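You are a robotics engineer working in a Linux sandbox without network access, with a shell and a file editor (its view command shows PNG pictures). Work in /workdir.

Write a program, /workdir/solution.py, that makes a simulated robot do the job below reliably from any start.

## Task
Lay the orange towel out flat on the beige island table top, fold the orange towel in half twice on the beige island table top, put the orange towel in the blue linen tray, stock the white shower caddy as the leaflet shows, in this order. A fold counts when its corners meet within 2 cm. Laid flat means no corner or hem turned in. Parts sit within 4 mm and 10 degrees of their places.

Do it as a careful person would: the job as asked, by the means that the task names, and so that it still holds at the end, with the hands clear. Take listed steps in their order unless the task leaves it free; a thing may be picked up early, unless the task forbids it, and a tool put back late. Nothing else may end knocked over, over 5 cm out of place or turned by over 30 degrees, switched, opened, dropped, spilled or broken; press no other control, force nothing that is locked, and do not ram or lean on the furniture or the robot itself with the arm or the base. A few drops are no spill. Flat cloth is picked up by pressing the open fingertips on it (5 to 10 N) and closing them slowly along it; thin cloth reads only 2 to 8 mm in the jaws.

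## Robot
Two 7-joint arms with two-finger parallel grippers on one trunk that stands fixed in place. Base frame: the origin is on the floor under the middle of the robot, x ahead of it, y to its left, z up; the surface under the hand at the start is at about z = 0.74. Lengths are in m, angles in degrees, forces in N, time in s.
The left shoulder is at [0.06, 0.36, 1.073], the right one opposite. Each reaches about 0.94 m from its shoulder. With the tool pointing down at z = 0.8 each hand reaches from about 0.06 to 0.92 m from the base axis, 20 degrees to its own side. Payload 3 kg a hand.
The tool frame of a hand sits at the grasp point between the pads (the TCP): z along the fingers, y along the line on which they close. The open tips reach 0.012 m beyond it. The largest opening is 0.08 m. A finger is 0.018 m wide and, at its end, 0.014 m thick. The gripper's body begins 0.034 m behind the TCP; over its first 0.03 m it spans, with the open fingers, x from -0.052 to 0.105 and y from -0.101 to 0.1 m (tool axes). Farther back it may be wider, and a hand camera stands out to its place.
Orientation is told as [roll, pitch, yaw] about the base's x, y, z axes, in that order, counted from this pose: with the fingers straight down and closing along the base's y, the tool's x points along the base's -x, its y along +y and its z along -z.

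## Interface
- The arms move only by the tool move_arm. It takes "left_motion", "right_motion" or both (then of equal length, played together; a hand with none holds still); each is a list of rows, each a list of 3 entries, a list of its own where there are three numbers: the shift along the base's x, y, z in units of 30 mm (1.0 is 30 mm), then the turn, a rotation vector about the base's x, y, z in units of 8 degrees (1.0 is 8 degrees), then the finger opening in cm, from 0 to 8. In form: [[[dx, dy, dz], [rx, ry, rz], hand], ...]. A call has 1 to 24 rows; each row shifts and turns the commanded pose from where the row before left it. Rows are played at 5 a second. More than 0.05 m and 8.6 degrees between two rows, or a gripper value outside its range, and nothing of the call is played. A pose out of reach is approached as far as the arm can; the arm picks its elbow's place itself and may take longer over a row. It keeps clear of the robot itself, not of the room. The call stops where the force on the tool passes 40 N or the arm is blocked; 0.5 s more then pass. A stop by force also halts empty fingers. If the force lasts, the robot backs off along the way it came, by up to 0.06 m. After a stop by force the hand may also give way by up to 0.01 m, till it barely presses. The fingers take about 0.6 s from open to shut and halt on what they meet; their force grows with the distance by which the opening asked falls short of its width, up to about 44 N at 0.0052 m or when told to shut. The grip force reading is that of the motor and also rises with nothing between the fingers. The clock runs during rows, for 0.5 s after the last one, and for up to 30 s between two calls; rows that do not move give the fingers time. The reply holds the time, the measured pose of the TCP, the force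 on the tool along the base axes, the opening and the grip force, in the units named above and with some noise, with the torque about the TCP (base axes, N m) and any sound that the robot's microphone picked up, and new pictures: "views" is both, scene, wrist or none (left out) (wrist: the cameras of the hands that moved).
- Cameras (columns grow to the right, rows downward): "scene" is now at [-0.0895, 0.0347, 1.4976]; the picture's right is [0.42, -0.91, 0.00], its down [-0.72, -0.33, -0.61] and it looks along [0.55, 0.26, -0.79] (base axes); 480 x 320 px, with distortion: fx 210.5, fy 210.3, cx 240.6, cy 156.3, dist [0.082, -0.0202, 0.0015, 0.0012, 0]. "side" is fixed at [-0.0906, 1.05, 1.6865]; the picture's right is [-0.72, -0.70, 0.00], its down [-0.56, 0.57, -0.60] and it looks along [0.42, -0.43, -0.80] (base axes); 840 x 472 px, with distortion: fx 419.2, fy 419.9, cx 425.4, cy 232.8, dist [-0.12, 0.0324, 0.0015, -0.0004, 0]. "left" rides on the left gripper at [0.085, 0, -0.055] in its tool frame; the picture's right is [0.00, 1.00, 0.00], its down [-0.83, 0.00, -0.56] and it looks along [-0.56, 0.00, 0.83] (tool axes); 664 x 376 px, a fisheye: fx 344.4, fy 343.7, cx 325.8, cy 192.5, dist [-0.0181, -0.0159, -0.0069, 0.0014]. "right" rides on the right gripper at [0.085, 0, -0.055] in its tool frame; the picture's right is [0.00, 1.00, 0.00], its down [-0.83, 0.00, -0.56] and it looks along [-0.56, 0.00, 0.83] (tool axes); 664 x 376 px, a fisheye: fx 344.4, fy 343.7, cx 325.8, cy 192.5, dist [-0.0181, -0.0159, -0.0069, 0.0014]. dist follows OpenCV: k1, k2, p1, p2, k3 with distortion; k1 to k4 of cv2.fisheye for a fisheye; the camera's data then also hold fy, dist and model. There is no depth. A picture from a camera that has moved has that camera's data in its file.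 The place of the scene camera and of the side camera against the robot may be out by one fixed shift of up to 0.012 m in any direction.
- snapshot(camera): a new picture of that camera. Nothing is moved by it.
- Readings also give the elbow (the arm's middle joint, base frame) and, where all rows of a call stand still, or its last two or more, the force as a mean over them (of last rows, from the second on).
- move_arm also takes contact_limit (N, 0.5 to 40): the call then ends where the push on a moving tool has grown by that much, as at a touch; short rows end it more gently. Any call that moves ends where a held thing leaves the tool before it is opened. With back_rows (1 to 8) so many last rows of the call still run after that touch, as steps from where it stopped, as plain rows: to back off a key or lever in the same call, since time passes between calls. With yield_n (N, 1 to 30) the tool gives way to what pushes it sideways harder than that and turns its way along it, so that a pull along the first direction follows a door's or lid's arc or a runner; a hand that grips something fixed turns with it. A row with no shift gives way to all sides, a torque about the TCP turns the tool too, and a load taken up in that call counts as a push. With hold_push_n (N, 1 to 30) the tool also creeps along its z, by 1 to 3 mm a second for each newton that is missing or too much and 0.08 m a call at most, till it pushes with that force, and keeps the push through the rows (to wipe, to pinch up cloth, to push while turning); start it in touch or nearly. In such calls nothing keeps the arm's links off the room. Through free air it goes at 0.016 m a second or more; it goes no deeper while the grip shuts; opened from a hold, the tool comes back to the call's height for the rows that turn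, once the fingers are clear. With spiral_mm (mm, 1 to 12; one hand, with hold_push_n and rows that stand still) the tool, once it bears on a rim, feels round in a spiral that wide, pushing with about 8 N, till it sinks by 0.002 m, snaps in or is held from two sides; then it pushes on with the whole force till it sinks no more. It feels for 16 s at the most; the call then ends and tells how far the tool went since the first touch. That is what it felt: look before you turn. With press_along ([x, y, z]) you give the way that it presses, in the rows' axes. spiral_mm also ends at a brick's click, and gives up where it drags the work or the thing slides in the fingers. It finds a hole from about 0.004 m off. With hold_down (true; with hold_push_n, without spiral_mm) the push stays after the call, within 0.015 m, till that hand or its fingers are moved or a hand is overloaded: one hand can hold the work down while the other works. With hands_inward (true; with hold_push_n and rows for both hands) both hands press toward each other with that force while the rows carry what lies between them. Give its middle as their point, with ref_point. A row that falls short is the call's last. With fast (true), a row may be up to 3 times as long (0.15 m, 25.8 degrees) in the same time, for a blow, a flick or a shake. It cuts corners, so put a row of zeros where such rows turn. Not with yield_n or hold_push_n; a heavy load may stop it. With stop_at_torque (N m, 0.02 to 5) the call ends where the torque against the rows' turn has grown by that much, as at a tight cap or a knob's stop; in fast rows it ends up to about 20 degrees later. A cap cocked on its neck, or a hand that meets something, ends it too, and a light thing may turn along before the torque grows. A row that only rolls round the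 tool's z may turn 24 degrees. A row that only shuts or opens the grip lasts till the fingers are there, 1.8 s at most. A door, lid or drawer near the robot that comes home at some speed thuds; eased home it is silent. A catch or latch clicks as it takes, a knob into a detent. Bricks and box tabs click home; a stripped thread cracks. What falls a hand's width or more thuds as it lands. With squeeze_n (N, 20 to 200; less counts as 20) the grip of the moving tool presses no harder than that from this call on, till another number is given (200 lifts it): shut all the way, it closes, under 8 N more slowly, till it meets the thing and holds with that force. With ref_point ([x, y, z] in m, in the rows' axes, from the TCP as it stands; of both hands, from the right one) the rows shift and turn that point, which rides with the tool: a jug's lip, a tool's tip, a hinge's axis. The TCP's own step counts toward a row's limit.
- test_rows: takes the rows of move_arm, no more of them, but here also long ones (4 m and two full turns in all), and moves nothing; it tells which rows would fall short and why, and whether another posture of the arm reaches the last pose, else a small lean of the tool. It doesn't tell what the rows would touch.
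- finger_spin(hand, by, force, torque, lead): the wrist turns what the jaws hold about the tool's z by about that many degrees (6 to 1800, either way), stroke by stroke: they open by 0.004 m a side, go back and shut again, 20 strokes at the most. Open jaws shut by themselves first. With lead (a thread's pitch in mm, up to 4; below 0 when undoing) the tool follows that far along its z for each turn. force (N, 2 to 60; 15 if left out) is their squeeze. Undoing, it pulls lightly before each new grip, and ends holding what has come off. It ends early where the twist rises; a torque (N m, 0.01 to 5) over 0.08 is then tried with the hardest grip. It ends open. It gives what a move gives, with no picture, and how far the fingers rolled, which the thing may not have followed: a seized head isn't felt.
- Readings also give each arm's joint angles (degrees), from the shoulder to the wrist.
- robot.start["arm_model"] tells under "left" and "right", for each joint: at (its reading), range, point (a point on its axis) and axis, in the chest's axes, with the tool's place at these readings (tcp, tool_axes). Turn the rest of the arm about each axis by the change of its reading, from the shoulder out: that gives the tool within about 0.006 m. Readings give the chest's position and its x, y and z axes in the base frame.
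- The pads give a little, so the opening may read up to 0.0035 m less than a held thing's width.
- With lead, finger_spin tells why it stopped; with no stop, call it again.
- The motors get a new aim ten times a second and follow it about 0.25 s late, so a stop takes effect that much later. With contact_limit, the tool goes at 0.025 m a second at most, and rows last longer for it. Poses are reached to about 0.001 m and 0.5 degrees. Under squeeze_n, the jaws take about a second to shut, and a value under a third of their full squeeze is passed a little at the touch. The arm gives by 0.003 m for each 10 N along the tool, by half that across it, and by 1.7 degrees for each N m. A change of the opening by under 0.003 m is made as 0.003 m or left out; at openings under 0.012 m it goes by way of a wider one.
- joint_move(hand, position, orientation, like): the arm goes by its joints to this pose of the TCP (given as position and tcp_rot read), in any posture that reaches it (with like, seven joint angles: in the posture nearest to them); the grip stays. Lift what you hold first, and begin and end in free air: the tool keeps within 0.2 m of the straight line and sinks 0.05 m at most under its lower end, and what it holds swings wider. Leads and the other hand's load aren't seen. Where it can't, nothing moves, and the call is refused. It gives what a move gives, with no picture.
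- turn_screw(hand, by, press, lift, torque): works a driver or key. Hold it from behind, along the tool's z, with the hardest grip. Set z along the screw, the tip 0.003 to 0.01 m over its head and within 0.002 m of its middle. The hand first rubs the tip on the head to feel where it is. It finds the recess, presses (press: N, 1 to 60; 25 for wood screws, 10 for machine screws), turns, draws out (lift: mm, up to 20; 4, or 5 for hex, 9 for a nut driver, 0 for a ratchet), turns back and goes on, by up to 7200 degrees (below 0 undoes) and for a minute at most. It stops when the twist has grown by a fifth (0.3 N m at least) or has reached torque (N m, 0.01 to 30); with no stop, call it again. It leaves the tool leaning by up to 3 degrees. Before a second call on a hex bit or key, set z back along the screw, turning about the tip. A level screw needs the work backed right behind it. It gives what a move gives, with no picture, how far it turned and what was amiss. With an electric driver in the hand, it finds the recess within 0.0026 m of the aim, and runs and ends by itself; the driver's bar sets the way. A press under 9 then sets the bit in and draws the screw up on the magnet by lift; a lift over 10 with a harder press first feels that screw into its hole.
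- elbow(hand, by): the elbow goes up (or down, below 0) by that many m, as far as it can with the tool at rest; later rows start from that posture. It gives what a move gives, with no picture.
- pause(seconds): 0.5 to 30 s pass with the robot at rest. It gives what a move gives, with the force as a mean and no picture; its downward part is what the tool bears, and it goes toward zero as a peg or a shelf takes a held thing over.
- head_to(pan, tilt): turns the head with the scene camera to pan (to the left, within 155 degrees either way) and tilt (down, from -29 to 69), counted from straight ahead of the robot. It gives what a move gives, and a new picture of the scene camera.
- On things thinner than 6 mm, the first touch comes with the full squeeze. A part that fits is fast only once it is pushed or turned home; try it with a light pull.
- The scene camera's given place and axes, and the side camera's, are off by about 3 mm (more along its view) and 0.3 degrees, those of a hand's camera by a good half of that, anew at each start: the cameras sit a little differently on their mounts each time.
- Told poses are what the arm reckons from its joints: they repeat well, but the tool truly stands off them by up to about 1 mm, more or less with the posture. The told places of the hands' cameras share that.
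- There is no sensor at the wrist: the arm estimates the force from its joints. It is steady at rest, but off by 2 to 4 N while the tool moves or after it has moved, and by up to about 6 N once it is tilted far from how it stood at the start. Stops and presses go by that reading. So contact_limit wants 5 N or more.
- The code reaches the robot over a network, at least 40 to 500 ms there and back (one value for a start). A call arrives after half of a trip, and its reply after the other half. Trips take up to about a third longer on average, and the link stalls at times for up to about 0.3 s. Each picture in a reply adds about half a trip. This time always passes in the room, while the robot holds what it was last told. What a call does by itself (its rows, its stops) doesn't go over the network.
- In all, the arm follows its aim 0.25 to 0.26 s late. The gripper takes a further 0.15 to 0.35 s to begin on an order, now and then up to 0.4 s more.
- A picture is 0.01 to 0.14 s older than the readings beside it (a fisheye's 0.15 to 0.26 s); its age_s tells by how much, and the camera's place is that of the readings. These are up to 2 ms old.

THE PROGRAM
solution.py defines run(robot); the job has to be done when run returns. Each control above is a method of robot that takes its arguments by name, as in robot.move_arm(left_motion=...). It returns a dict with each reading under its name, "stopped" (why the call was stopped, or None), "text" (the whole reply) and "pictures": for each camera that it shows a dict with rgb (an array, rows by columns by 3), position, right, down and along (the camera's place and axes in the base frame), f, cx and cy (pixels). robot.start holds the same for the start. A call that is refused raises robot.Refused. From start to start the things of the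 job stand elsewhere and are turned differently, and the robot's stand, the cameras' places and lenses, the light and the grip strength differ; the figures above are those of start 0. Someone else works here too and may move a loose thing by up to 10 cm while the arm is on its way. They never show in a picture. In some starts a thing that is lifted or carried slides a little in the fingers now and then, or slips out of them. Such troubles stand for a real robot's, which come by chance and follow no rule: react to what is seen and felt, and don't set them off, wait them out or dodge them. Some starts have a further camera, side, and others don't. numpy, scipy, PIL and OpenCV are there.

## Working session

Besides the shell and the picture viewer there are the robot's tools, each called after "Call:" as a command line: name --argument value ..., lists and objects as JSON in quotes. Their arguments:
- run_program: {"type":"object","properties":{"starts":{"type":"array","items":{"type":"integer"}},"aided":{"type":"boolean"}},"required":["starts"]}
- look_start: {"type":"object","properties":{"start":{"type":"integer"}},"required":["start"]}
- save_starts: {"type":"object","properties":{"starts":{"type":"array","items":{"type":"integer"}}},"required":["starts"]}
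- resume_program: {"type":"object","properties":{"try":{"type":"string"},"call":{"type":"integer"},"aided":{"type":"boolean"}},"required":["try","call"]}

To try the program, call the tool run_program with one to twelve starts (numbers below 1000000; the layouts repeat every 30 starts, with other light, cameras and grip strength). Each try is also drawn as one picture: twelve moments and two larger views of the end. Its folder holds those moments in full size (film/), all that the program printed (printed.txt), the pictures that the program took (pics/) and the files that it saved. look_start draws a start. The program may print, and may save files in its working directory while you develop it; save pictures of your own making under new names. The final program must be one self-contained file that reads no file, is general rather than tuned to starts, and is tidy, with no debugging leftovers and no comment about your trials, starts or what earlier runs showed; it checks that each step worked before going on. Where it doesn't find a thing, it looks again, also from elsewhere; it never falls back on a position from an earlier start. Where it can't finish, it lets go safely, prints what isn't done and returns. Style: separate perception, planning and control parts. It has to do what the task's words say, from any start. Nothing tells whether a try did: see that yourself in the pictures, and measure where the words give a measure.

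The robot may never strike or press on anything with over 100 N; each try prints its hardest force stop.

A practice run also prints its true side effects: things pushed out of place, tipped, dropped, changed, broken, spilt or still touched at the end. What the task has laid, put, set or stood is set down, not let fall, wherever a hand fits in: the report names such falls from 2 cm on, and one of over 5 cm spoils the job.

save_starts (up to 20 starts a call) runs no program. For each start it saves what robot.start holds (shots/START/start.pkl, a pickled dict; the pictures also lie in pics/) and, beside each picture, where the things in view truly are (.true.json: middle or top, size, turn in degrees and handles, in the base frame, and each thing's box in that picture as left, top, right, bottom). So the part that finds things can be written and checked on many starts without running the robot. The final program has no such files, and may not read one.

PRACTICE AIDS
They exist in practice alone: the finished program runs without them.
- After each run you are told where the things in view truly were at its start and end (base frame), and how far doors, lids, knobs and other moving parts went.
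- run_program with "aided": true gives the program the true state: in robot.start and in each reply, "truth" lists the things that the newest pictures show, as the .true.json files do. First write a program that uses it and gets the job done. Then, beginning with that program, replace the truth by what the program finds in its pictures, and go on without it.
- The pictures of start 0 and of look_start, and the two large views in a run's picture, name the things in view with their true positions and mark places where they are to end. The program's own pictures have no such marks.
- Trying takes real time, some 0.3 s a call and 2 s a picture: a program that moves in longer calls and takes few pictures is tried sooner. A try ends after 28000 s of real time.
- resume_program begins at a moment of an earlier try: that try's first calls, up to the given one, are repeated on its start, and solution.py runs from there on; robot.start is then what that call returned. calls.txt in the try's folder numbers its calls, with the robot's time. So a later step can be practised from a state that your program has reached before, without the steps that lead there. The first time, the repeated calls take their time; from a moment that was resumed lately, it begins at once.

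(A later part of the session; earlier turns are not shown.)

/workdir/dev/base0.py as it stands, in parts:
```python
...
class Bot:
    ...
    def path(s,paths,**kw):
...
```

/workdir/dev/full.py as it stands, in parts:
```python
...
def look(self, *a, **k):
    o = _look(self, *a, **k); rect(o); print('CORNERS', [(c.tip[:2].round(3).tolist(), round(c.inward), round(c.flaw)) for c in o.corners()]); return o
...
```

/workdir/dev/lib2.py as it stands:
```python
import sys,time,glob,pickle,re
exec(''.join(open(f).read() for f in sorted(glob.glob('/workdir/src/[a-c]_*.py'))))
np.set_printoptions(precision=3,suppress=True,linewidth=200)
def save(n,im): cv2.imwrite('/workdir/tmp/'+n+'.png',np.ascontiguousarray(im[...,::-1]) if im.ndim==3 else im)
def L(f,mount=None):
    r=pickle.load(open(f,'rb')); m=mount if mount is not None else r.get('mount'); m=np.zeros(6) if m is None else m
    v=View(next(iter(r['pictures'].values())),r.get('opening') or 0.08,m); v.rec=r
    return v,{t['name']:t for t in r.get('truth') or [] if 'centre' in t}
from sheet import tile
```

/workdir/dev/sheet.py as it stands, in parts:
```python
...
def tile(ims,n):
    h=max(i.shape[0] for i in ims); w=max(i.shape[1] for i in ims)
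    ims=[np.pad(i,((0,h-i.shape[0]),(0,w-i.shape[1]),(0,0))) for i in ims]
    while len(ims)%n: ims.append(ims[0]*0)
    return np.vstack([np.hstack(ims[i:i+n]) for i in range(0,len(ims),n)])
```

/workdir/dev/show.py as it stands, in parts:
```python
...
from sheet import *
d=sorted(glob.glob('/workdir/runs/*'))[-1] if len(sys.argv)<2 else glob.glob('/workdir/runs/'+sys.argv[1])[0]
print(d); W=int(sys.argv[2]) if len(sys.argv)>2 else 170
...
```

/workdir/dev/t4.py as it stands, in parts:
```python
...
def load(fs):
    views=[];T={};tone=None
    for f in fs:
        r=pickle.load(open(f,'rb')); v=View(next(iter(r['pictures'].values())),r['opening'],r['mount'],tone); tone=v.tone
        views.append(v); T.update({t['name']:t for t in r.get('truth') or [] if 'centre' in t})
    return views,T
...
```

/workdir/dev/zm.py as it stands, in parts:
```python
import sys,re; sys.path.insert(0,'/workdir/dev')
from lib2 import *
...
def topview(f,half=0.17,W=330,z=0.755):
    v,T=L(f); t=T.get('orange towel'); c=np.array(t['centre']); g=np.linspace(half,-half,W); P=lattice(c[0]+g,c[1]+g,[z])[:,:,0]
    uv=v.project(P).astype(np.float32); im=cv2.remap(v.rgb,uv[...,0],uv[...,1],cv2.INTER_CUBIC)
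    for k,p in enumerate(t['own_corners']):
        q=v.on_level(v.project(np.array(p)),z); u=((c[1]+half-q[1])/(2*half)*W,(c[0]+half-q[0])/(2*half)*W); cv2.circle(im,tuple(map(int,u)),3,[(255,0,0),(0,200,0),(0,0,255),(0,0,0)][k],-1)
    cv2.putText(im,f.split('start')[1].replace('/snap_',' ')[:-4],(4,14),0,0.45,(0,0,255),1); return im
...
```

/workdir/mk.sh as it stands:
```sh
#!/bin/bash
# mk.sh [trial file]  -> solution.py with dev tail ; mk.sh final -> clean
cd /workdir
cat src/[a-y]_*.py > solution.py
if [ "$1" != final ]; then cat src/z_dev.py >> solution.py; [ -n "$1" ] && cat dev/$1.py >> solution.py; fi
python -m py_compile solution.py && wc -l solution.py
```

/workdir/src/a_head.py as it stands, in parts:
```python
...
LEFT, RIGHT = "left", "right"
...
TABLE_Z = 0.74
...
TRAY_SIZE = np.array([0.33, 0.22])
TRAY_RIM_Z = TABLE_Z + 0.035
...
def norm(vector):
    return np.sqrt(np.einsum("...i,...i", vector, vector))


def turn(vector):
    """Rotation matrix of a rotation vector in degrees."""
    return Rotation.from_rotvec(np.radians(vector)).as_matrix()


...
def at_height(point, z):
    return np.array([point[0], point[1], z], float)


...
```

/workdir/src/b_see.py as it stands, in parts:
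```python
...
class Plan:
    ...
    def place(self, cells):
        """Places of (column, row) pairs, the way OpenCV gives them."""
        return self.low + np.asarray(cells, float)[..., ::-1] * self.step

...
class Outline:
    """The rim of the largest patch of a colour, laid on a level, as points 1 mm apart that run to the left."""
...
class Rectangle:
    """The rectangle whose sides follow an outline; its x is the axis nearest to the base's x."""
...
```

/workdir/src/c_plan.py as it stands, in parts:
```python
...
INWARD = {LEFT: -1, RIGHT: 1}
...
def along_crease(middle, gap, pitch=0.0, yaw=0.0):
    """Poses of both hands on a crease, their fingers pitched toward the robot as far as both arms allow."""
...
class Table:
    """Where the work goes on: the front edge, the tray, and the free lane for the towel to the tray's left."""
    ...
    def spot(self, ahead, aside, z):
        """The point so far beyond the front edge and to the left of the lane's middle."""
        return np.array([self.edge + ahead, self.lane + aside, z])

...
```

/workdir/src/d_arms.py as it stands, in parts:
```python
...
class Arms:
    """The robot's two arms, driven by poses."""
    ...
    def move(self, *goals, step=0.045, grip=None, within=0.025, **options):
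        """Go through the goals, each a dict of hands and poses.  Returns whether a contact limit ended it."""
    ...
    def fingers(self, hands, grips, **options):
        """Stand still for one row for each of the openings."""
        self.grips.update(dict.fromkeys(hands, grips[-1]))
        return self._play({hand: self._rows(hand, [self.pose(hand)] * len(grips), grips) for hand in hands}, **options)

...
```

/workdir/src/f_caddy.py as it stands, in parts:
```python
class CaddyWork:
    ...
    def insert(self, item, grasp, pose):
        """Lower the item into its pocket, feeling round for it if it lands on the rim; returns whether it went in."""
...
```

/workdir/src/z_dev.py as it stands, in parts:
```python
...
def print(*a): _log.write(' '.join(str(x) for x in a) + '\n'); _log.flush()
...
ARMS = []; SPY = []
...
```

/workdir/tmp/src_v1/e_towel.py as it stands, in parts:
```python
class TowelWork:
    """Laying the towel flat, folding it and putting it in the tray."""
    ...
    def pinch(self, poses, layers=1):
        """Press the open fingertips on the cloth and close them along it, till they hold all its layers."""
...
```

View /workdir/tmp/a.png

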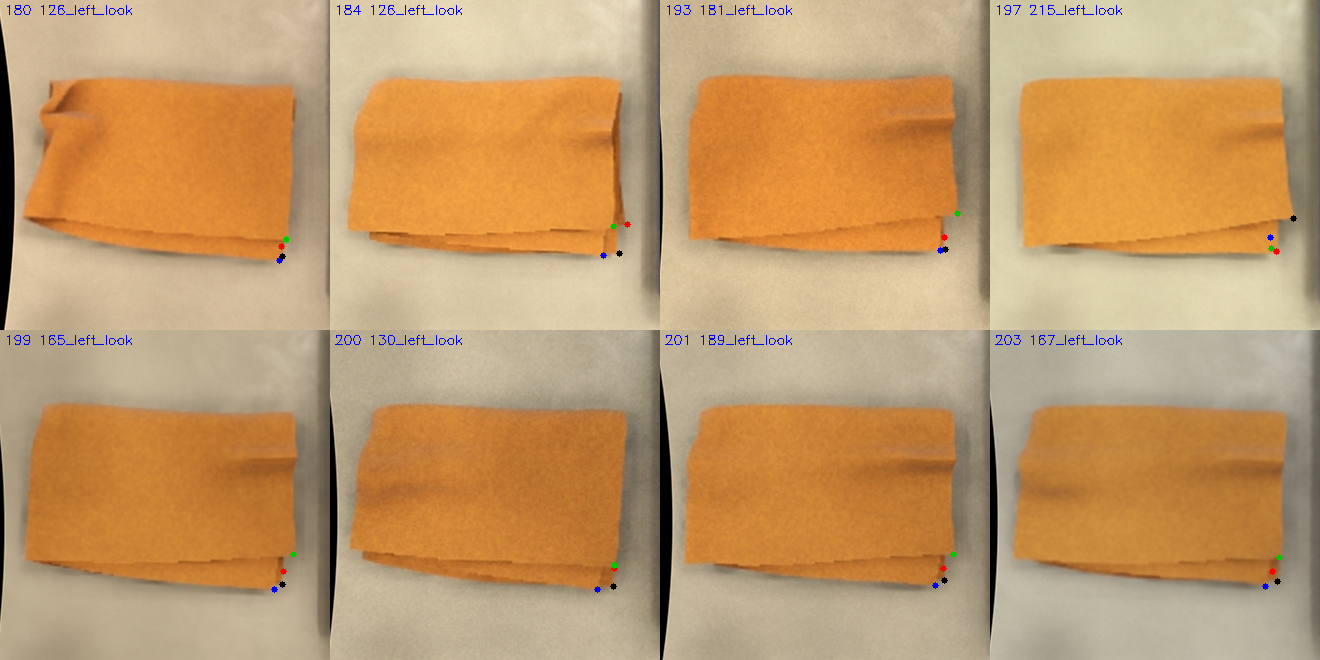

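```bash
cd /workdir && grep -E "^> fold|snap left look|snap right put|Table" runs/044_start180/log.txt | cut -c1-200 | tail -8; python - <<'E'
import re
L=open('/workdir/runs/044_start180/log.txt').read()
print(re.findall(r'edge=[-\d.]+ lane=[-\d.]+',L)[:1])
E
cat > dev/rs.py <<'E'
class FakeRect: pass
def fake(mid, yaw, size, z=0.75):
    r = FakeRect(); r.middle = np.array([*mid, z]); r.yaw = yaw; r.size = np.array(size); r.rotation = turn(yaw * Z)
    r.corners = r.middle + np.array([at_height(r.size / 2 * s, 0) for s in ((-1, -1), (1, -1), (1, 1), (-1, 1))]) @ r.rotation.T
    return r
def setup(robot):
    arms = Arms(robot); SPY[0].tag = 'setup'; arms.look(LEFT); T = SPY[0].truth
    tray = fake((0.49 + OFF[0], 0.015 + OFF[1]), 0.0, TRAY_SIZE, TRAY_RIM_Z)
    return arms, TowelWork(arms, Table(0.282 + OFF[0], tray))
def peek(tag, hand=RIGHT):
    old = SPY[0].tag; SPY[0].tag = 'p_' + tag; ARMS[0].look(hand); SPY[0].tag = old
    t = SPY[0].truth['orange towel']; c = np.array(t['own_corners']) * 1e3
    D = np.linalg.norm(c[:, None] - c, axis=2).max(); H = np.linalg.norm((c[:, None] - c)[..., :2], axis=2).max(); m = c[2:].mean(0) * (1, 1, 0) + Z * 740; c = c[[0, 3, 2, 1]] - m
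    print('PEEK', tag, f'3d={D:.0f} 2d={H:.0f} at', m[:2].round(), 'dx', c[:, 0].round(), 'dy', c[:, 1].round(), 'z', c[:, 2].round(), 'top', t['top_z'])
E
cat > dev/r1.py <<'E'
OFF = (0, 0)
def trial(robot):
    arms, w = setup(robot); spot, hands = w.spot, list(INWARD)
    sheet = Rectangle(Outline(arms.look(LEFT), 'orange', 0.748)); layers = 2; aside = -0.015
    half, gap = sheet.size[0] / 2, max(0.178, sheet.size[1] - 0.056)
    middle = sheet.middle - sheet.rotation[:, 0] * 0.0005 * layers
    w.PINCHES[2] = P['pinch']
    w.pinch(along_crease(at_height(middle, 0.76), gap, yaw=sheet.yaw), layers); peek('pinch')
    top, low, pitch = TABLE_Z + half + 0.04, 0.828, 50
    def crease(ahead, z, angle): return along_crease(spot(ahead, aside, z), gap, angle)
    arms.move(along_crease(at_height(middle, 0.85), gap, yaw=sheet.yaw), crease(middle[0] - w.table.edge, top, 0), step=0.03); peek('hang')
    if P.get('stop'): return
    arms.move(crease(0.07, top, 30), crease(-0.03, top, pitch), crease(-0.03, low + 0.01, pitch), step=0.035)
    arms.move(*(crease(ahead, low, pitch) for ahead in np.linspace(0.015, half + 0.02, 4)), step=0.02); peek('drawn')
    arms.move(crease(half + 0.06, 0.785, 20), crease(half + 0.085, 0.768 + 0.004 * layers, 10), step=0.03); peek('down')
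    arms.fingers(hands, [0.03]); peek('open')
    arms.move(crease(half + 0.085, 0.86, 10), step=0.02, within=0.05); peek('up')
    w.look(spot(half / 2 + 0.085, aside, 0), 0.38); peek('end', LEFT)
E
cat > mr.sh <<'E'
#!/bin/bash
# mr.sh trial 'P dict'
cd /workdir; (cat dev/rs.py; echo "P = dict($2)"; cat dev/$1.py; echo "print('PARAMS', P)") > dev/_cur.py; ./mk.sh _cur >/dev/null
E
cat > dev/pk.sh <<'E'
#!/bin/bash
cd /workdir; for d in $(ls -d runs/* | tail -${1:-1}); do echo "== $d"; grep -hE "PARAMS|PEEK|^!|Error|TEXT|END" $d/log.txt | grep -E "PARAMS|^!|Error|TEXT|${2:-.}" | cut -c1-220; done
E
chmod +x mr.sh dev/pk.sh; ./mr.sh r1 "pinch=(0.065,14)"
```

```text
  86 snap left look [[0.263, 0.143, 0.688], [0.269, 0.438, 0.675], [0.676, 0.442, 0.758], [0.667, 0.156, 0.744]] 0.85 0.758
  93 snap left look [[0.304, 0.145, 0.743], [0.294, 0.437, 0.745], [0.769, 0.451, 0.751], [0.773, 0.156, 0.744]] 1.0 0.751
> fold Rect(mid=[0.532 0.3  ] yaw=1.6 size=[474.563 292.925] ext=[477.532 295.732] gaps=[4.128 5.94  1.188 2.897] bulge=5.3 whole=True) layers=1 aside=0.0000 real=503
  106 snap left look [[0.392, 0.153, 0.748], [0.392, 0.449, 0.75], [0.395, 0.452, 0.743], [0.394, 0.155, 0.743]] 0.52 0.771
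  113 snap left look [[0.612, 0.189, 0.748], [0.324, 0.232, 0.75], [0.322, 0.236, 0.743], [0.611, 0.192, 0.743]] 0.5 0.753
> fold Rect(mid=[0.481 0.326] yaw=-8.2 size=[291.044 235.339] ext=[295.596 242.927] gaps=[6.257 3.109 4.585 0.825] bulge=5.8 whole=False) layers=2 aside=-0.0150 real=688
  126 snap left look [[0.392, 0.181, 0.743], [0.401, 0.182, 0.763], [0.381, 0.186, 0.754], [0.384, 0.182, 0.749]] 0.26 0.782
  130 snap right put_in_tray [[0.392, 0.181, 0.743], [0.401, 0.182, 0.763], [0.381, 0.186, 0.754], [0.384, 0.182, 0.749]] 0.26 0.782
[]
```

Call:
resume_program --try "044_start180" --call 113 --aided true

```text
start 180: the program ran to its end; ended at 236 s after 22 calls; force stops 0; side effects: none; picture: runs/045_start180/film.png
truly, at the start (base frame, m): orange towel middle [0.525, 0.354, 0.763], its own corners [[0.516, 0.32, 0.742], [0.643, 0.255, 0.752], [0.636, 0.3, 0.773], [0.398, 0.368, 0.743]], 24% lying open; beige island table top top [0.674, 0.485, 0.74], turned -90.0 degrees; blue linen tray top [0.49, 0.015, 0.744], turned -90.0 degrees; green shampoo bottle middle [0.498, 0.566, 0.797], turned -45.0 degrees; blue shower gel bottle middle [0.416, 0.884, 0.757], turned -179.0 degrees; orange lotion bottle middle [0.384, 0.648, 0.797], turned -7.0 degrees; purple deodorant bottle middle [0.331, 0.735, 0.787], turned 111.0 degrees; pink soap bar middle [0.354, 0.837, 0.769], turned -70.0 degrees; yellow nail brush middle [0.326, 0.61, 0.773], turned -104.0 degrees; blue linen tray middle [0.49, 0.015, 0.757], turned -90.0 degrees
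truly, at the end (base frame, m): orange towel middle [0.464, 0.285, 0.751], its own corners [[0.398, 0.173, 0.743], [0.42, 0.161, 0.761], [0.386, 0.175, 0.754], [0.388, 0.175, 0.748]], 27% lying open; beige island table top top [0.674, 0.485, 0.74], turned -90.0 degrees; blue linen tray top [0.49, 0.015, 0.744], turned -90.0 degrees; green shampoo bottle middle [0.498, 0.566, 0.797], turned -45.0 degrees; blue shower gel bottle middle [0.416, 0.884, 0.757], turned -179.0 degrees; orange lotion bottle middle [0.384, 0.648, 0.797], turned -7.0 degrees; purple deodorant bottle middle [0.331, 0.735, 0.787], turned 111.0 degrees; pink soap bar middle [0.354, 0.837, 0.769], turned -70.0 degrees; yellow nail brush middle [0.326, 0.61, 0.773], turned -104.0 degrees; blue linen tray middle [0.49, 0.015, 0.757], turned -90.0 degrees
```

```bash
cd /workdir; dev/pk.sh; cat > dev/pv.py <<'E'
import sys; sys.path.insert(0,'/workdir/dev')
from lib2 import *
# pv.py nlast 'tags' ncols W [crop]
ims=[]
for d in sorted(glob.glob('/workdir/runs/*'))[-int(sys.argv[1]):]:
    for f in sorted(glob.glob(d+'/snap*_p_*.pkl')):
        tag=f.split('_p_')[1][:-4]
        if sys.argv[2]!='all' and tag not in sys.argv[2].split(','): continue
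        W=int(sys.argv[4])
        if tag.startswith('end'):
            from zm import topview
            im=topview(f,0.15,W)[int(W*0.125):int(W*0.125)+W*3//4] if len(sys.argv)<6 else topview(f,0.18,W)
        else:
            im=L(f)[0].rgb[:,81:582]; im=cv2.resize(im,(W,W*3//4),interpolation=cv2.INTER_AREA)
        im=np.ascontiguousarray(im); cv2.putText(im,d.split('/')[-1][:3]+' '+tag,(4,16),0,0.5,(0,0,255),2); ims.append(im)
save('a',tile(ims,int(sys.argv[3])))
E
python dev/pv.py 1 all 4 340
```

```text
== runs/045_start180
PARAMS {'pinch': (0.065, 14)}
PEEK pinch 3d=248 2d=248 at [468. 214.] dx [ 123.  122. -122. -113.] dy [-20. -18.  18.  13.] z [ 8.  3.  3. 10.] top 0.771
PEEK hang 3d=46 2d=40 at [484. 176.] dx [ 12.   2.  -2. -26.] dy [ 4.  2. -2. -8.] z [37. 31. 32. 60.] top 0.927
PEEK drawn 3d=36 2d=34 at [339. 180.] dx [10.  1. -1. 29.] dy [ -2.   0.  -0. -16.] z [ 3.  8. 14. 23.] top 0.836
PEEK down 3d=37 2d=37 at [388. 175.] dx [11.  1. -1. 33.] dy [ -2.   0.   0. -14.] z [ 3.  8. 14. 21.] top 0.784
PEEK open 3d=38 2d=37 at [387. 176.] dx [11.  1. -1. 33.] dy [ -2.   0.  -0. -14.] z [ 3.  8. 14. 21.] top 0.784
PEEK up 3d=37 2d=37 at [387. 175.] dx [11.  1. -1. 33.] dy [ -2.   0.   0. -14.] z [ 3.  8. 14. 21.] top 0.773
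PEEK end 3d=37 2d=37 at [387. 175.] dx [11.  1. -1. 33.] dy [ -2.   0.   0. -14.] z [ 3.  8. 14. 21.] top 0.773
END 236.0 real=715
```

View /workdir/tmp/a.png

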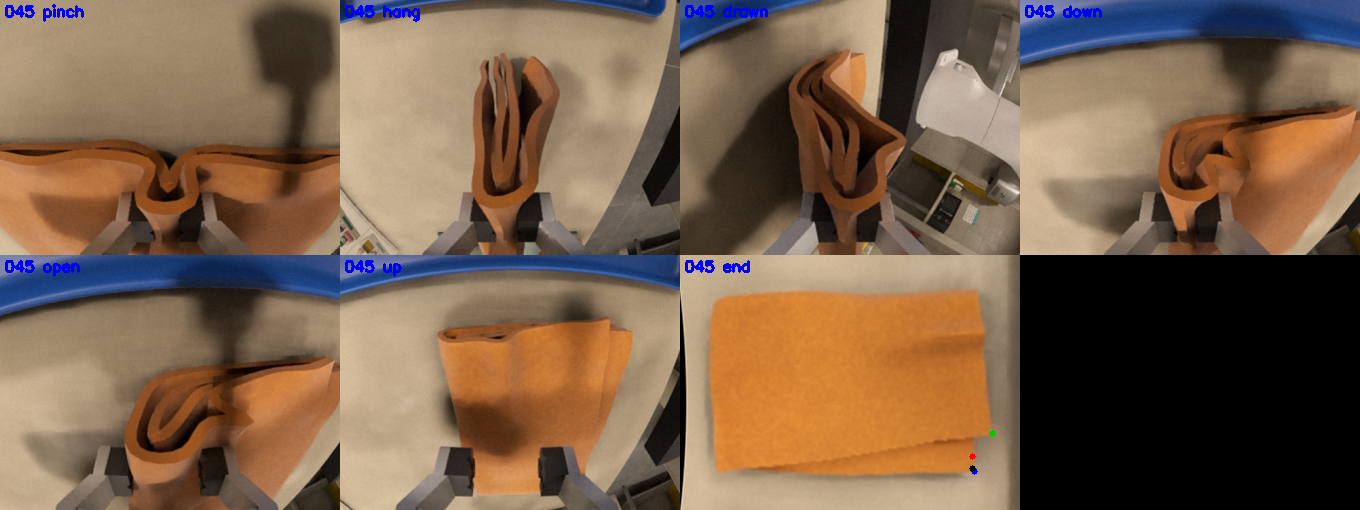

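```bash
cd /workdir && python - <<'E'
import sys; sys.path.insert(0,'dev')
from lib2 import *
ims=[cv2.resize(L(glob.glob(f'runs/045_start180/snap*p_{t}.pkl')[0])[0].rgb[50:376,200:470],None,fx=1.7,fy=1.7,interpolation=cv2.INTER_CUBIC) for t in ('pinch','hang','drawn')]
save('a',tile(ims,3))
E
grep -E "^  [0-9]+ t=" runs/045_start180/log.txt | cut -c1-260 | head -8; grep -A12 "> fold.*layers=2" runs/034_start70/log.txt | grep -E "^  [0-9]+ t=|pinch" | cut -c1-260
```

```text
  3 t=206 m  l: [0.4939, 0.4165, 0.8228] [0.0, -3.2, -98.0] F[-0.1, 0.2, -0.3] o=0.065 j=[7, 12, -13, 148, 16, 21, -119] r: [0.4682, 0.2374, 0.8217] [-0.2, -3.1, 82.0] F[0.4, -0.3, 1.0] o=0.065 j=[58, 48, -3, 86, 5, 44, -30] 
  4 t=207 m  l: [0.4938, 0.4156, 0.7879] [0.1, -3.0, -98.0] F[0.0, 1.7, 1.8] o=0.065 j=[-3, 18, -3, 147, 14, 16, -117] r: [0.4694, 0.2374, 0.7885] [0.1, -2.9, 82.0] F[-1.4, 0.1, -0.1] o=0.065 j=[58, 51, -3, 84, 5, 42, -30] 
  5 t=209 m {'contact_limit': 12} l: [0.4942, 0.4153, 0.7625] [0.1, -3.0, -98.0] F[-0.3, 0.4, 1.9] o=0.065 j=[-5, 23, -1, 146, 15, 12, -119] r: [0.468, 0.2387, 0.7628] [0.1, -3.0, 82.0] F[0.0, 1.7, 1.3] o=0.065 j=[58, 54, -2, 83, 5, 40, -30] 
  6 t=212 m {'hold_push_n': 14} l: [0.4955, 0.415, 0.7582] [0.2, -3.1, -98.3] F[1.9, 0.4, 13.9] o=0.009 j=[-6, 24, 0, 145, 15, 12, -119] r: [0.4701, 0.2413, 0.7591] [-0.6, -3.2, 82.0] F[3.2, 0.3, 14.3] o=0.0112 j=[58, 55, -3, 82, 5, 40, -29] 
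  8 t=215 m  l: [0.4796, 0.3768, 0.9198] [-0.3, -3.1, -90.3] F[0.3, -3.3, 0.2] o=0.0084 j=[0, -6, -3, 152, 5, 35, -97] r: [0.4786, 0.1983, 0.9169] [0.2, -2.8, 89.8] F[-1.4, 5.8, 0.8] o=0.0095 j=[53, 34, 0, 93, 3, 51, -39] 
  10 t=218 m  l: [0.2518, 0.3775, 0.8389] [-49.8, -1.7, -87.7] F[0.2, -3.8, 1.6] o=0.0081 j=[-1, 4, -4, 159, 0, 67, -93] r: [0.2522, 0.1982, 0.8397] [50.0, -2.1, 87.5] F[-0.9, 6.2, -1.3] o=0.0087 j=[46, 41, 14, 100, 36, 71, -51] 
  11 t=221 m  l: [0.4487, 0.377, 0.8278] [-49.8, -1.8, -87.7] F[-1.5, -2.4, 0.2] o=0.0081 j=[-1, 28, -2, 121, 1, 81, -92] r: [0.4472, 0.1977, 0.8282] [50.5, -5.8, 83.7] F[-0.7, 5.4, -2.4] o=0.0087 j=[37, 62, 12, 62, 30, 89, -51] 
  13 t=223 m  l: [0.5125, 0.3776, 0.7765] [-10.9, -3.0, -89.4] F[-1.7, -3.6, 2.0] o=0.0076 j=[-3, 23, 0, 137, 5, 30, -97] r: [0.5131, 0.1993, 0.7773] [10.5, -3.4, 89.1] F[0.0, 5.6, 2.5] o=0.0084 j=[51, 56, -2, 76, 15, 53, -50] 
> pinch {left: P([0.5806, 0.3639, 0.76] z=[-0.0, -0.05, -1.0] x=85.4), right: P([0.5661, 0.1831, 0.76] z=[0.0, 0.05, -1.0] x=-94.6)} 2 0.0600 real=934
  142 t=286 m  l: [0.5805, 0.3636, 0.8235] [-0.2, -3.0, -94.4] F[-2.1, 0.2, 1.3] o=0.06 j=[36, 26, -34, 131, 34, 32, -120] r: [0.5661, 0.183, 0.824] [0.3, -3.0, 85.3] F[0.1, 1.6, 1.9] o=0.0597 j=[46, 51, 0, 78, 2, 48, -40] 
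  143 t=288 m  l: [0.5801, 0.3635, 0.7624] [-0.3, -3.0, -94.4] F[-0.2, 0.3, 2.0] o=0.06 j=[24, 33, -21, 129, 36, 25, -122] r: [0.5658, 0.1831, 0.7615] [-0.2, -3.1, 85.3] F[1.3, -1.5, 3.6] o=0.0597 j=[48, 58, -1, 76, 4, 44, -41] 
  144 t=291 m {'hold_push_n': 10} l: [0.5813, 0.3629, 0.7589] [0.5, -3.1, -94.7] F[-0.4, 0.1, 10.2] o=0.0093 j=[23, 33, -20, 129, 37, 24, -123] r: [0.5671, 0.1838, 0.76] [-0.3, -3.2, 85.6] F[0.1, -1.7, 10.7] o=0.0096 j=[47, 58, -1, 76, 4, 44, -41] 
  145 t=295 m  l: [0.3487, 0.3289, 0.9222] [-50.4, -1.7, -87.7] F[-2.7, 1.1, 3.6] o=0.0081 j=[34, 4, -31, 141, 6, 86, -90] r: [0.3494, 0.1462, 0.9207] [50.0, -1.8, 87.8] F[0.9, 1.8, 0.0] o=0.0084 j=[36, 36, 15, 95, 30, 84, -51] 
  146 t=297 m  l: [0.3494, 0.3276, 0.8376] [-50.1, -2.2, -87.9] F[-3.4, 0.8, 2.2] o=0.0081 j=[29, 17, -25, 141, 12, 75, -96] r: [0.3494, 0.147, 0.8376] [50.0, -1.8, 87.9] F[2.9, 1.2, 0.7] o=0.0084 j=[37, 44, 14, 94, 29, 78, -54] 
  147 t=300 m  l: [0.5466, 0.3281, 0.8279] [-45.3, -2.2, -87.7] F[-4.9, -0.2, 1.8] o=0.0081 j=[21, 40, -22, 101, 16, 88, -98] r: [0.546, 0.146, 0.8288] [46.4, -10.6, 79.2] F[1.9, -0.1, 2.1] o=0.0084 j=[30, 66, 11, 54, 28, 89, -55] 
  148 t=303 m  l: [0.6101, 0.3285, 0.7772] [-9.9, -3.0, -89.3] F[-5.0, -1.7, 2.8] o=0.0075 j=[10, 34, -8, 118, 13, 39, -96] r: [0.6102, 0.1469, 0.7765] [10.0, -3.4, 89.5] F[-0.4, -0.1, 3.1] o=0.0078 j=[41, 63, -1, 62, 11, 61, -55] 
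  149 t=304 m  l: [0.61, 0.3285, 0.7765] [-9.8, -2.8, -89.3] F[-3.3, -0.9, 0.5] o=0.0297 j=[11, 34, -8, 118, 12, 39, -96] r: [0.61, 0.1474, 0.7753] [9.9, -2.9, 89.5] F[-0.2, -1.0, 1.8] o=0.0297 j=[41, 63, -1, 62, 11, 61, -55] 
  150 t=305 m  l: [0.6098, 0.328, 0.8553] [-9.8, -2.8, -89.4] F[-2.9, 0.8, 0.9] o=0.0297 j=[12, 24, -9, 119, 10, 47, -94] r: [0.6104, 0.1466, 0.8548] [9.9, -2.9, 89.4] F[1.4, -0.3, 0.8] o=0.0297 j=[42, 55, -3, 65, 12, 66, -54] 
```

View /workdir/tmp/a.png

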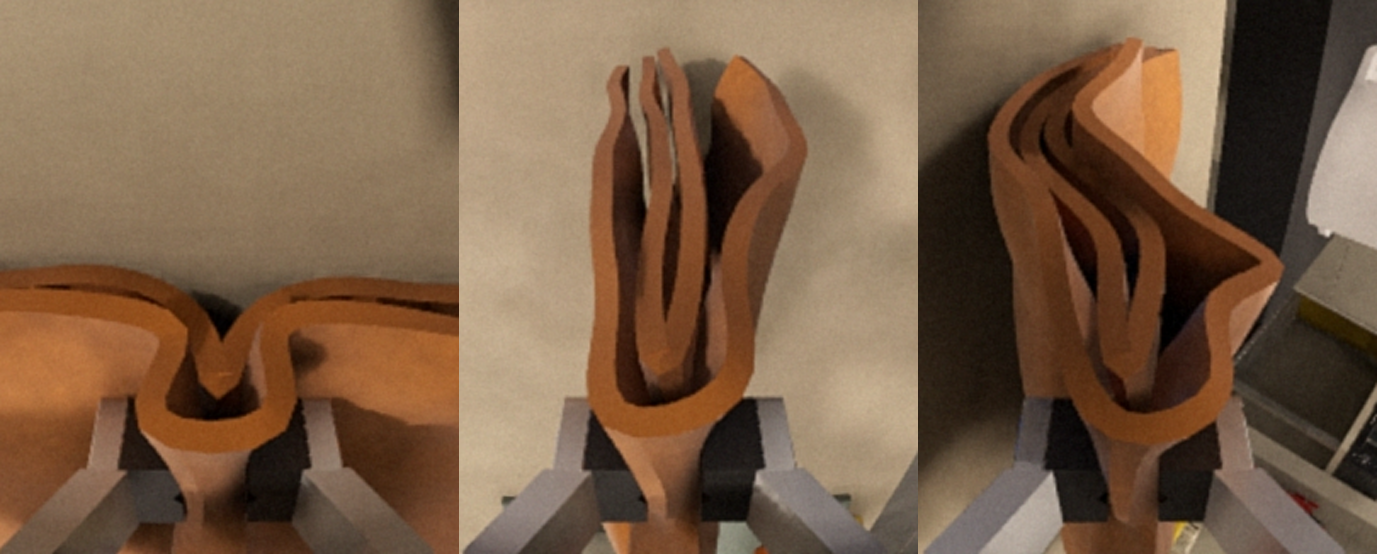

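```bash
cd /workdir && python - <<'E'
s=open('dev/r1.py').read()
s=s.replace("    top, low, pitch","    if P.get('slack') is not None: gap = norm(arms.place(LEFT) - arms.place(RIGHT)) - P['slack']\n    top, low, pitch")
open('dev/r1.py','w').write(s)
E
./mr.sh r1 "pinch=(0.065,14),slack=0.004,stop=1"
```

```text
(no output)
```

Call:
resume_program --try "044_start180" --call 113 --aided true

```text
start 180: the program ran to its end; ended at 215 s after 9 calls; force stops 0; side effects: sc towel is still touched; picture: runs/046_start180/film.png
truly, at the start (base frame, m): orange towel middle [0.525, 0.354, 0.763], its own corners [[0.516, 0.32, 0.742], [0.643, 0.255, 0.752], [0.636, 0.3, 0.773], [0.398, 0.368, 0.743]], 24% lying open; beige island table top top [0.674, 0.485, 0.74], turned -90.0 degrees; blue linen tray top [0.49, 0.015, 0.744], turned -90.0 degrees; green shampoo bottle middle [0.498, 0.566, 0.797], turned -45.0 degrees; blue shower gel bottle middle [0.416, 0.884, 0.757], turned -179.0 degrees; orange lotion bottle middle [0.384, 0.648, 0.797], turned -7.0 degrees; purple deodorant bottle middle [0.331, 0.735, 0.787], turned 111.0 degrees; pink soap bar middle [0.354, 0.837, 0.769], turned -70.0 degrees; yellow nail brush middle [0.326, 0.61, 0.773], turned -104.0 degrees; blue linen tray middle [0.49, 0.015, 0.757], turned -90.0 degrees
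truly, at the end (base frame, m): orange towel middle [0.478, 0.285, 0.853], its own corners [[0.51, 0.181, 0.779], [0.438, 0.173, 0.805], [0.45, 0.178, 0.774], [0.471, 0.182, 0.771]], 11% lying open; beige island table top top [0.674, 0.485, 0.74], turned -90.0 degrees; blue linen tray top [0.49, 0.015, 0.744], turned -90.0 degrees; green shampoo bottle middle [0.498, 0.566, 0.797], turned -45.0 degrees; blue shower gel bottle middle [0.416, 0.884, 0.757], turned -179.0 degrees; orange lotion bottle middle [0.384, 0.648, 0.797], turned -7.0 degrees; purple deodorant bottle middle [0.331, 0.735, 0.787], turned 111.0 degrees; pink soap bar middle [0.354, 0.837, 0.769], turned -70.0 degrees; yellow nail brush middle [0.326, 0.61, 0.773], turned -104.0 degrees; blue linen tray middle [0.49, 0.015, 0.757], turned -90.0 degrees; shower stock board middle [0.475, 0.685, 0.745], turned -90.0 degrees; white shower caddy middle [0.561, 0.7, 0.767], turned -90.0 degrees; caddy leaflet middle [0.9, 0.507, 0.873], turned -83.0 degrees
```

```bash
cd /workdir && ./mr.sh r1 "pinch=(0.065,10),stop=1"
```

```text
(no output)
```

Call:
resume_program --try "044_start180" --call 113 --aided true

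```text
start 180: the program ran to its end; ended at 215 s after 9 calls; force stops 0; side effects: sc towel is still touched; picture: runs/047_start180/film.png
truly, at the start (base frame, m): orange towel middle [0.525, 0.354, 0.763], its own corners [[0.516, 0.32, 0.742], [0.643, 0.255, 0.752], [0.636, 0.3, 0.773], [0.398, 0.368, 0.743]], 24% lying open; beige island table top top [0.674, 0.485, 0.74], turned -90.0 degrees; blue linen tray top [0.49, 0.015, 0.744], turned -90.0 degrees; green shampoo bottle middle [0.498, 0.566, 0.797], turned -45.0 degrees; blue shower gel bottle middle [0.416, 0.884, 0.757], turned -179.0 degrees; orange lotion bottle middle [0.384, 0.648, 0.797], turned -7.0 degrees; purple deodorant bottle middle [0.331, 0.735, 0.787], turned 111.0 degrees; pink soap bar middle [0.354, 0.837, 0.769], turned -70.0 degrees; yellow nail brush middle [0.326, 0.61, 0.773], turned -104.0 degrees; blue linen tray middle [0.49, 0.015, 0.757], turned -90.0 degrees
truly, at the end (base frame, m): orange towel middle [0.479, 0.283, 0.852], its own corners [[0.496, 0.181, 0.779], [0.441, 0.168, 0.804], [0.475, 0.171, 0.773], [0.483, 0.182, 0.772]], 10% lying open; beige island table top top [0.674, 0.485, 0.74], turned -90.0 degrees; blue linen tray top [0.49, 0.015, 0.744], turned -90.0 degrees; green shampoo bottle middle [0.498, 0.566, 0.797], turned -45.0 degrees; blue shower gel bottle middle [0.416, 0.884, 0.757], turned -179.0 degrees; orange lotion bottle middle [0.384, 0.648, 0.797], turned -7.0 degrees; purple deodorant bottle middle [0.331, 0.735, 0.787], turned 111.0 degrees; pink soap bar middle [0.354, 0.837, 0.769], turned -70.0 degrees; yellow nail brush middle [0.326, 0.61, 0.773], turned -104.0 degrees; blue linen tray middle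 [0.49, 0.015, 0.757], turned -90.0 degrees; shower stock board middle [0.475, 0.685, 0.745], turned -90.0 degrees; white shower caddy middle [0.561, 0.7, 0.767], turned -90.0 degrees; caddy leaflet middle [0.9, 0.507, 0.873], turned -83.0 degrees
```

```bash
cd /workdir; dev/pk.sh 2; for r in 046 047; do grep -E "^  [0-9]+ t=" runs/${r}_start180/log.txt | tail -2 | sed 's/j=\[[^]]*\]//g'; done; python dev/pv.py 2 all 4 340
```

```text
== runs/046_start180
PARAMS {'pinch': (0.065, 14), 'slack': 0.004, 'stop': 1}
PEEK pinch 3d=249 2d=249 at [468. 214.] dx [ 124.  122. -122. -114.] dy [-20. -16.  16.  12.] z [ 8.  3.  3. 10.] top 0.775
PEEK hang 3d=72 2d=67 at [464. 180.] dx [ 43.  10. -10. -24.] dy [ 0.  2. -2. -7.] z [38. 31. 34. 64.] top 0.929
END 215.0 real=40
== runs/047_start180
PARAMS {'pinch': (0.065, 10), 'stop': 1}
PEEK pinch 3d=250 2d=250 at [468. 214.] dx [ 124.  123. -123. -114.] dy [-20. -18.  18.  12.] z [ 8.  3.  3. 10.] top 0.776
PEEK hang 3d=63 2d=58 at [477. 176.] dx [ 21.   4.  -4. -36.] dy [ 5.  6. -6. -8.] z [39. 32. 33. 63.] top 0.93
END 215.2 real=58
  6 t=213 m {'hold_push_n': 14} l: [0.4948, 0.4155, 0.7582] [0.3, -3.3, -97.8] F[0.0, 1.3, 13.0] o=0.009  r: [0.4703, 0.2398, 0.759] [-0.2, -3.5, 81.9] F[2.9, -0.5, 14.8] o=0.0104  
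  8 t=215 m  l: [0.4795, 0.3744, 0.9218] [-0.3, -3.0, -90.5] F[0.2, 1.9, 1.1] o=0.0087  r: [0.4786, 0.1998, 0.9178] [0.2, -2.7, 89.7] F[-1.2, -0.7, 0.5] o=0.009  
  6 t=213 m {'hold_push_n': 10} l: [0.4943, 0.4155, 0.7586] [0.1, -3.2, -97.7] F[-0.8, 0.2, 10.7] o=0.0087  r: [0.4699, 0.2386, 0.7595] [-0.2, -3.2, 81.9] F[1.5, -0.4, 10.7] o=0.0104  
  8 t=215 m  l: [0.4802, 0.3775, 0.9232] [0.2, -2.9, -90.5] F[-0.2, 0.3, 0.9] o=0.0084  r: [0.4791, 0.1972, 0.9198] [0.3, -3.0, 89.9] F[0.2, 0.2, 0.4] o=0.0098  
```

View /workdir/tmp/a.png

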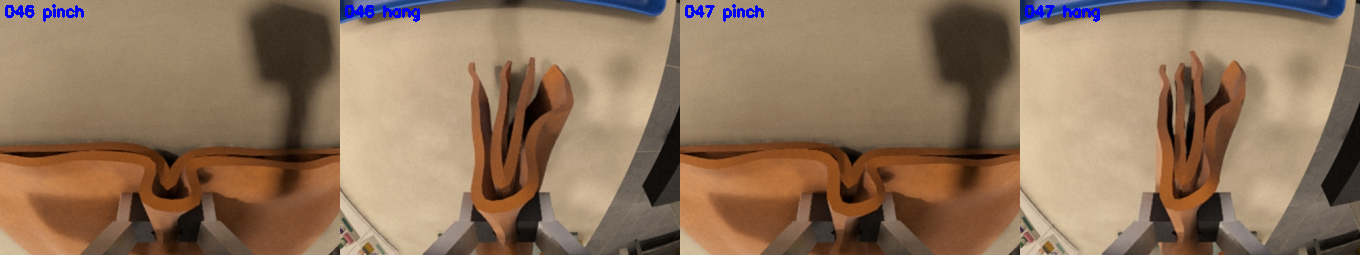

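```bash
cd /workdir && python - <<'E'
s=open('dev/r1.py').read()
s=s.replace("    if P.get('stop'): return","    if P.get('stop'):\n        peek('hangL', LEFT); SPY[0].tag='p_scene'; robot.snapshot(camera='scene'); return")
open('dev/r1.py','w').write(s)
s=open('dev/pv.py').read()
s=s.replace("        else:\n","        elif tag in('scene','side'):\n            im=np.asarray(next(iter(pickle.load(open(f,'rb'))['pictures'].values()))['rgb'])[90:240,150:350]; im=cv2.resize(im,(W,W*3//4),interpolation=cv2.INTER_CUBIC)\n        else:\n")
open('dev/pv.py','w').write(s)
E
./mr.sh r1 "pinch=(0.058,12),stop=1"
```

```text
(no output)
```

Call:
resume_program --try "044_start180" --call 113 --aided true

```text
start 180: the program ran to its end; ended at 217 s after 11 calls; force stops 0; side effects: sc towel is still touched; picture: runs/048_start180/film.png
truly, at the start (base frame, m): orange towel middle [0.525, 0.354, 0.763], its own corners [[0.516, 0.32, 0.742], [0.643, 0.255, 0.752], [0.636, 0.3, 0.773], [0.398, 0.368, 0.743]], 24% lying open; beige island table top top [0.674, 0.485, 0.74], turned -90.0 degrees; blue linen tray top [0.49, 0.015, 0.744], turned -90.0 degrees; green shampoo bottle middle [0.498, 0.566, 0.797], turned -45.0 degrees; blue shower gel bottle middle [0.416, 0.884, 0.757], turned -179.0 degrees; orange lotion bottle middle [0.384, 0.648, 0.797], turned -7.0 degrees; purple deodorant bottle middle [0.331, 0.735, 0.787], turned 111.0 degrees; pink soap bar middle [0.354, 0.837, 0.769], turned -70.0 degrees; yellow nail brush middle [0.326, 0.61, 0.773], turned -104.0 degrees; blue linen tray middle [0.49, 0.015, 0.757], turned -90.0 degrees
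truly, at the end (base frame, m): orange towel middle [0.482, 0.282, 0.848], its own corners [[0.498, 0.17, 0.78], [0.468, 0.17, 0.794], [0.478, 0.172, 0.771], [0.484, 0.173, 0.772]], 10% lying open; beige island table top top [0.674, 0.485, 0.74], turned -90.0 degrees; blue linen tray top [0.49, 0.015, 0.744], turned -90.0 degrees; green shampoo bottle middle [0.498, 0.566, 0.797], turned -45.0 degrees; blue shower gel bottle middle [0.416, 0.884, 0.757], turned -179.0 degrees; orange lotion bottle middle [0.384, 0.648, 0.797], turned -7.0 degrees; purple deodorant bottle middle [0.331, 0.735, 0.787], turned 111.0 degrees; pink soap bar middle [0.354, 0.837, 0.769], turned -70.0 degrees; yellow nail brush middle [0.326, 0.61, 0.773], turned -104.0 degrees; blue linen tray middle [0.49, 0.015, 0.757], turned -90.0 degrees; shower stock board middle [0.475, 0.685, 0.745], turned -90.0 degrees; white shower caddy middle [0.561, 0.7, 0.767], turned -90.0 degrees; caddy leaflet middle [0.9, 0.507, 0.873], turned -83.0 degrees
```

```bash
cd /workdir && dev/pk.sh 1;  python dev/pv.py 1 all 4 400
```

```text
== runs/048_start180
PARAMS {'pinch': (0.058, 12), 'stop': 1}
PEEK pinch 3d=251 2d=251 at [470. 210.] dx [ 124.  124. -124. -116.] dy [-20. -16.  16.  14.] z [ 8.  3.  3. 12.] top 0.772
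PEEK hang 3d=31 2d=27 at [484. 173.] dx [ 14.   3.  -3. -13.] dy [-3.  0.  0. -3.] z [39. 32. 31. 54.] top 0.929
PEEK hangL 3d=39 2d=36 at [481. 172.] dx [ 23.   3.  -3. -13.] dy [-2.  0. -0. -4.] z [40. 32. 31. 55.] top 0.929
END 216.5 real=69
```

View /workdir/tmp/a.png

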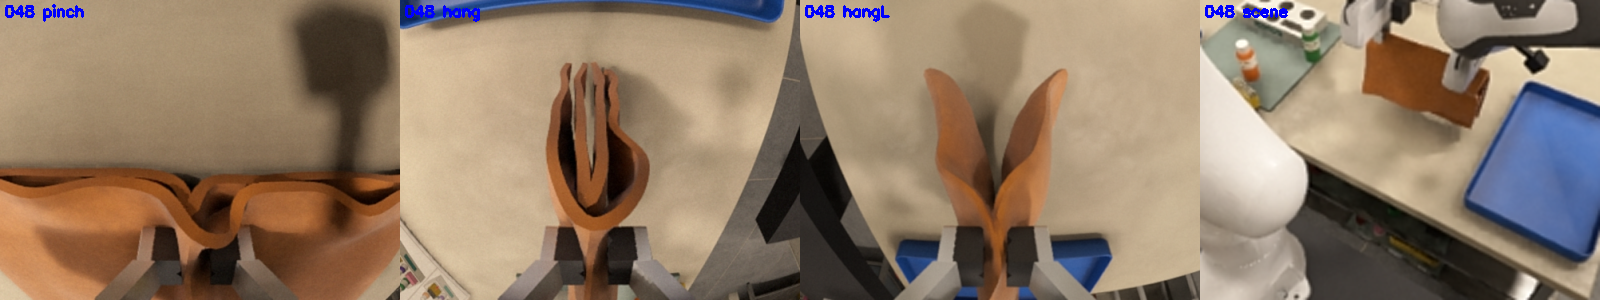

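```bash
cd /workdir && cat > dev/folds3.py <<'E'
import sys,glob,re,pickle,numpy as np
np.set_printoptions(precision=0,suppress=True,linewidth=200)
for run in sys.argv[1:]:
  for d in sorted(glob.glob(f'/workdir/runs/{run}_*'),key=lambda d:int(d.split('start')[1])):
    L=open(d+'/log.txt').read().split('\n'); cur=None; tr=None; pin=None; prev=''
    for l in L:
        m=re.match(r'> (fold|turn_quarter|put_in_tray)',l)
        if m: cur=m.group(1)[:4]+('2' if 'layers=2' in l else ''); pin=None; before=tr
        if 'hold_push_n' in l and cur=='fold2' and pin is None:
            pin=[np.array(eval(re.search(h+r': (\[.*?\])',prev)[1]))*1e3 for h in 'lr']; yaw=eval(re.search(r'r: \[.*?\] (\[.*?\])',prev)[1])[2]-90
            op=re.findall(r'o=0\.(\d+)',l)
        if re.match(r'\s+\d+ t=',l): prev=l
        m=re.search(r'snap \w+ \w+ (\[\[.*\]\]) ([\d.]+) ([\d.]+)',l)
        if m: tr=np.array(eval(m.group(1)))*1000
        if re.match(r'[<!] measure',l) and cur=='fold2' and pin:
            t=tr[np.argsort(tr[:,2])]; c=t[1:3].mean(0); o=np.argsort(before[:,2]); s=''
            for nm,pair in (('low',o[:2]),('top',o[2:])):
                a,b=sorted(before[pair][:,:2],key=lambda p:p[0]); u=(b-a)/np.linalg.norm(b-a); v=np.array([-u[1],u[0]]); m=(a+b)/2
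                s+=f'{nm}: len {np.linalg.norm(b-a):.0f} R {(pin[1][:2]-m)@u:.1f},{(pin[1][:2]-m)@v:.0f} L {(pin[0][:2]-m)@u:.1f} dyaw {yaw-np.degrees(np.arctan2(u[1],u[0])):.1f} | '
            print(d.split('/')[-1][:3],d.split('start')[1],s,'dx',t[:,0]-c[0],op)
E
python dev/folds3.py 033 034 044; python dev/zm.py 044 180,184,193,197 1:2 4 0.17
```

```text
034 34 low: len 291 R 1.5,22 L -3.0 dyaw 1.3 | top: len 291 R 0.6,25 L -1.5 dyaw 0.5 |  dx [10.  2. -2. 10.] ['0133', '0119']
034 57 low: len 294 R -2.2,21 L -3.3 dyaw 0.4 | top: len 293 R -2.7,23 L -2.7 dyaw -0.0 |  dx [12.  2. -2. 14.] ['0107', '013']
034 66 low: len 294 R 1.0,20 L -1.8 dyaw 0.4 | top: len 293 R 2.2,23 L -0.6 dyaw 0.4 |  dx [13.  2. -2. 10.] ['009', '0101']
034 70 low: len 294 R -4.1,19 L -8.4 dyaw 1.2 | top: len 294 R -2.8,22 L -5.7 dyaw 0.8 |  dx [10.  2. -2. 10.] ['0093', '0096']
034 72 low: len 294 R -0.4,21 L -3.5 dyaw 0.9 | top: len 293 R -0.1,25 L -2.1 dyaw 0.5 |  dx [12. -0.  0. 12.] ['0089', '0092']
034 75 low: len 295 R -1.9,18 L -3.8 dyaw 0.4 | top: len 293 R -1.6,21 L -2.3 dyaw 0.1 |  dx [15.  3. -3. 11.] ['0127', '0097']
034 76 low: len 295 R -0.3,19 L -3.3 dyaw 0.9 | top: len 291 R -0.8,22 L -1.6 dyaw 0.2 |  dx [13.  2. -2.  8.] ['0106', '0101']
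034 78 low: len 293 R -3.8,22 L -3.4 dyaw -0.2 | top: len 294 R -3.3,25 L -1.0 dyaw -0.8 |  dx [10.  0. -0. 28.] ['0084', '008']
034 82 low: len 292 R -2.0,24 L -5.2 dyaw 1.0 | top: len 290 R -2.8,24 L -4.9 dyaw 0.6 |  dx [-12.  17. -17.  -1.] ['007', '0091']
044 180 low: len 292 R -3.3,23 L -4.6 dyaw 0.7 | top: len 291 R -5.3,26 L -6.0 dyaw 0.5 |  dx [10.  2. -2. 18.] ['0095', '0134']
044 184 low: len 293 R -4.1,24 L -4.8 dyaw 0.7 | top: len 290 R -3.0,25 L -4.6 dyaw 1.0 |  dx [26.  0. -0. 26.] ['0091', '009']
044 193 low: len 291 R -4.8,24 L -7.7 dyaw 0.8 | top: len 293 R -2.9,27 L -3.8 dyaw 0.2 |  dx [10.  0. -0. 34.] ['0104', '0111']
044 197 low: len 293 R -1.2,23 L -3.6 dyaw 0.8 | top: len 294 R -2.8,25 L -3.9 dyaw 0.4 |  dx [11.  1. -1. 30.] ['0084', '0106']
044 199 low: len 291 R -1.6,23 L -4.4 dyaw 1.0 | top: len 292 R -2.4,26 L -3.9 dyaw 0.6 |  dx [13.  2. -2. 30.] ['0093', '0096']
044 200 low: len 291 R -4.7,22 L -4.9 dyaw 0.4 | top: len 290 R -2.6,25 L -3.5 dyaw 0.6 |  dx [17.  1. -1. 21.] ['0108', '0099']
044 201 low: len 295 R -4.5,20 L -8.3 dyaw 1.2 | top: len 291 R -3.1,22 L -4.8 dyaw 0.6 |  dx [13.  2. -2. 27.] ['0091', '0083']
044 203 low: len 293 R -2.0,20 L -6.4 dyaw 1.0 | top: len 293 R -1.5,23 L -5.4 dyaw 0.8 |  dx [10.  2. -2. 24.] ['0107', '0092']
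```

```bash
cd /workdir && python - <<'E'
s=open('dev/r1.py').read()
s=s.replace("middle = sheet.middle - sheet.rotation[:, 0] * 0.0005 * layers","middle = sheet.middle + sheet.rotation[:, 0] * P['shift']")
s=s.replace("; peek('drawn')","").replace("; peek('down')","").replace("; peek('open')","").replace("; peek('up')","")
open('dev/r1.py','w').write(s)
E
./mr.sh r1 "pinch=(0.056,14),shift=0.003,slack=0.001"
```

```text
(no output)
```

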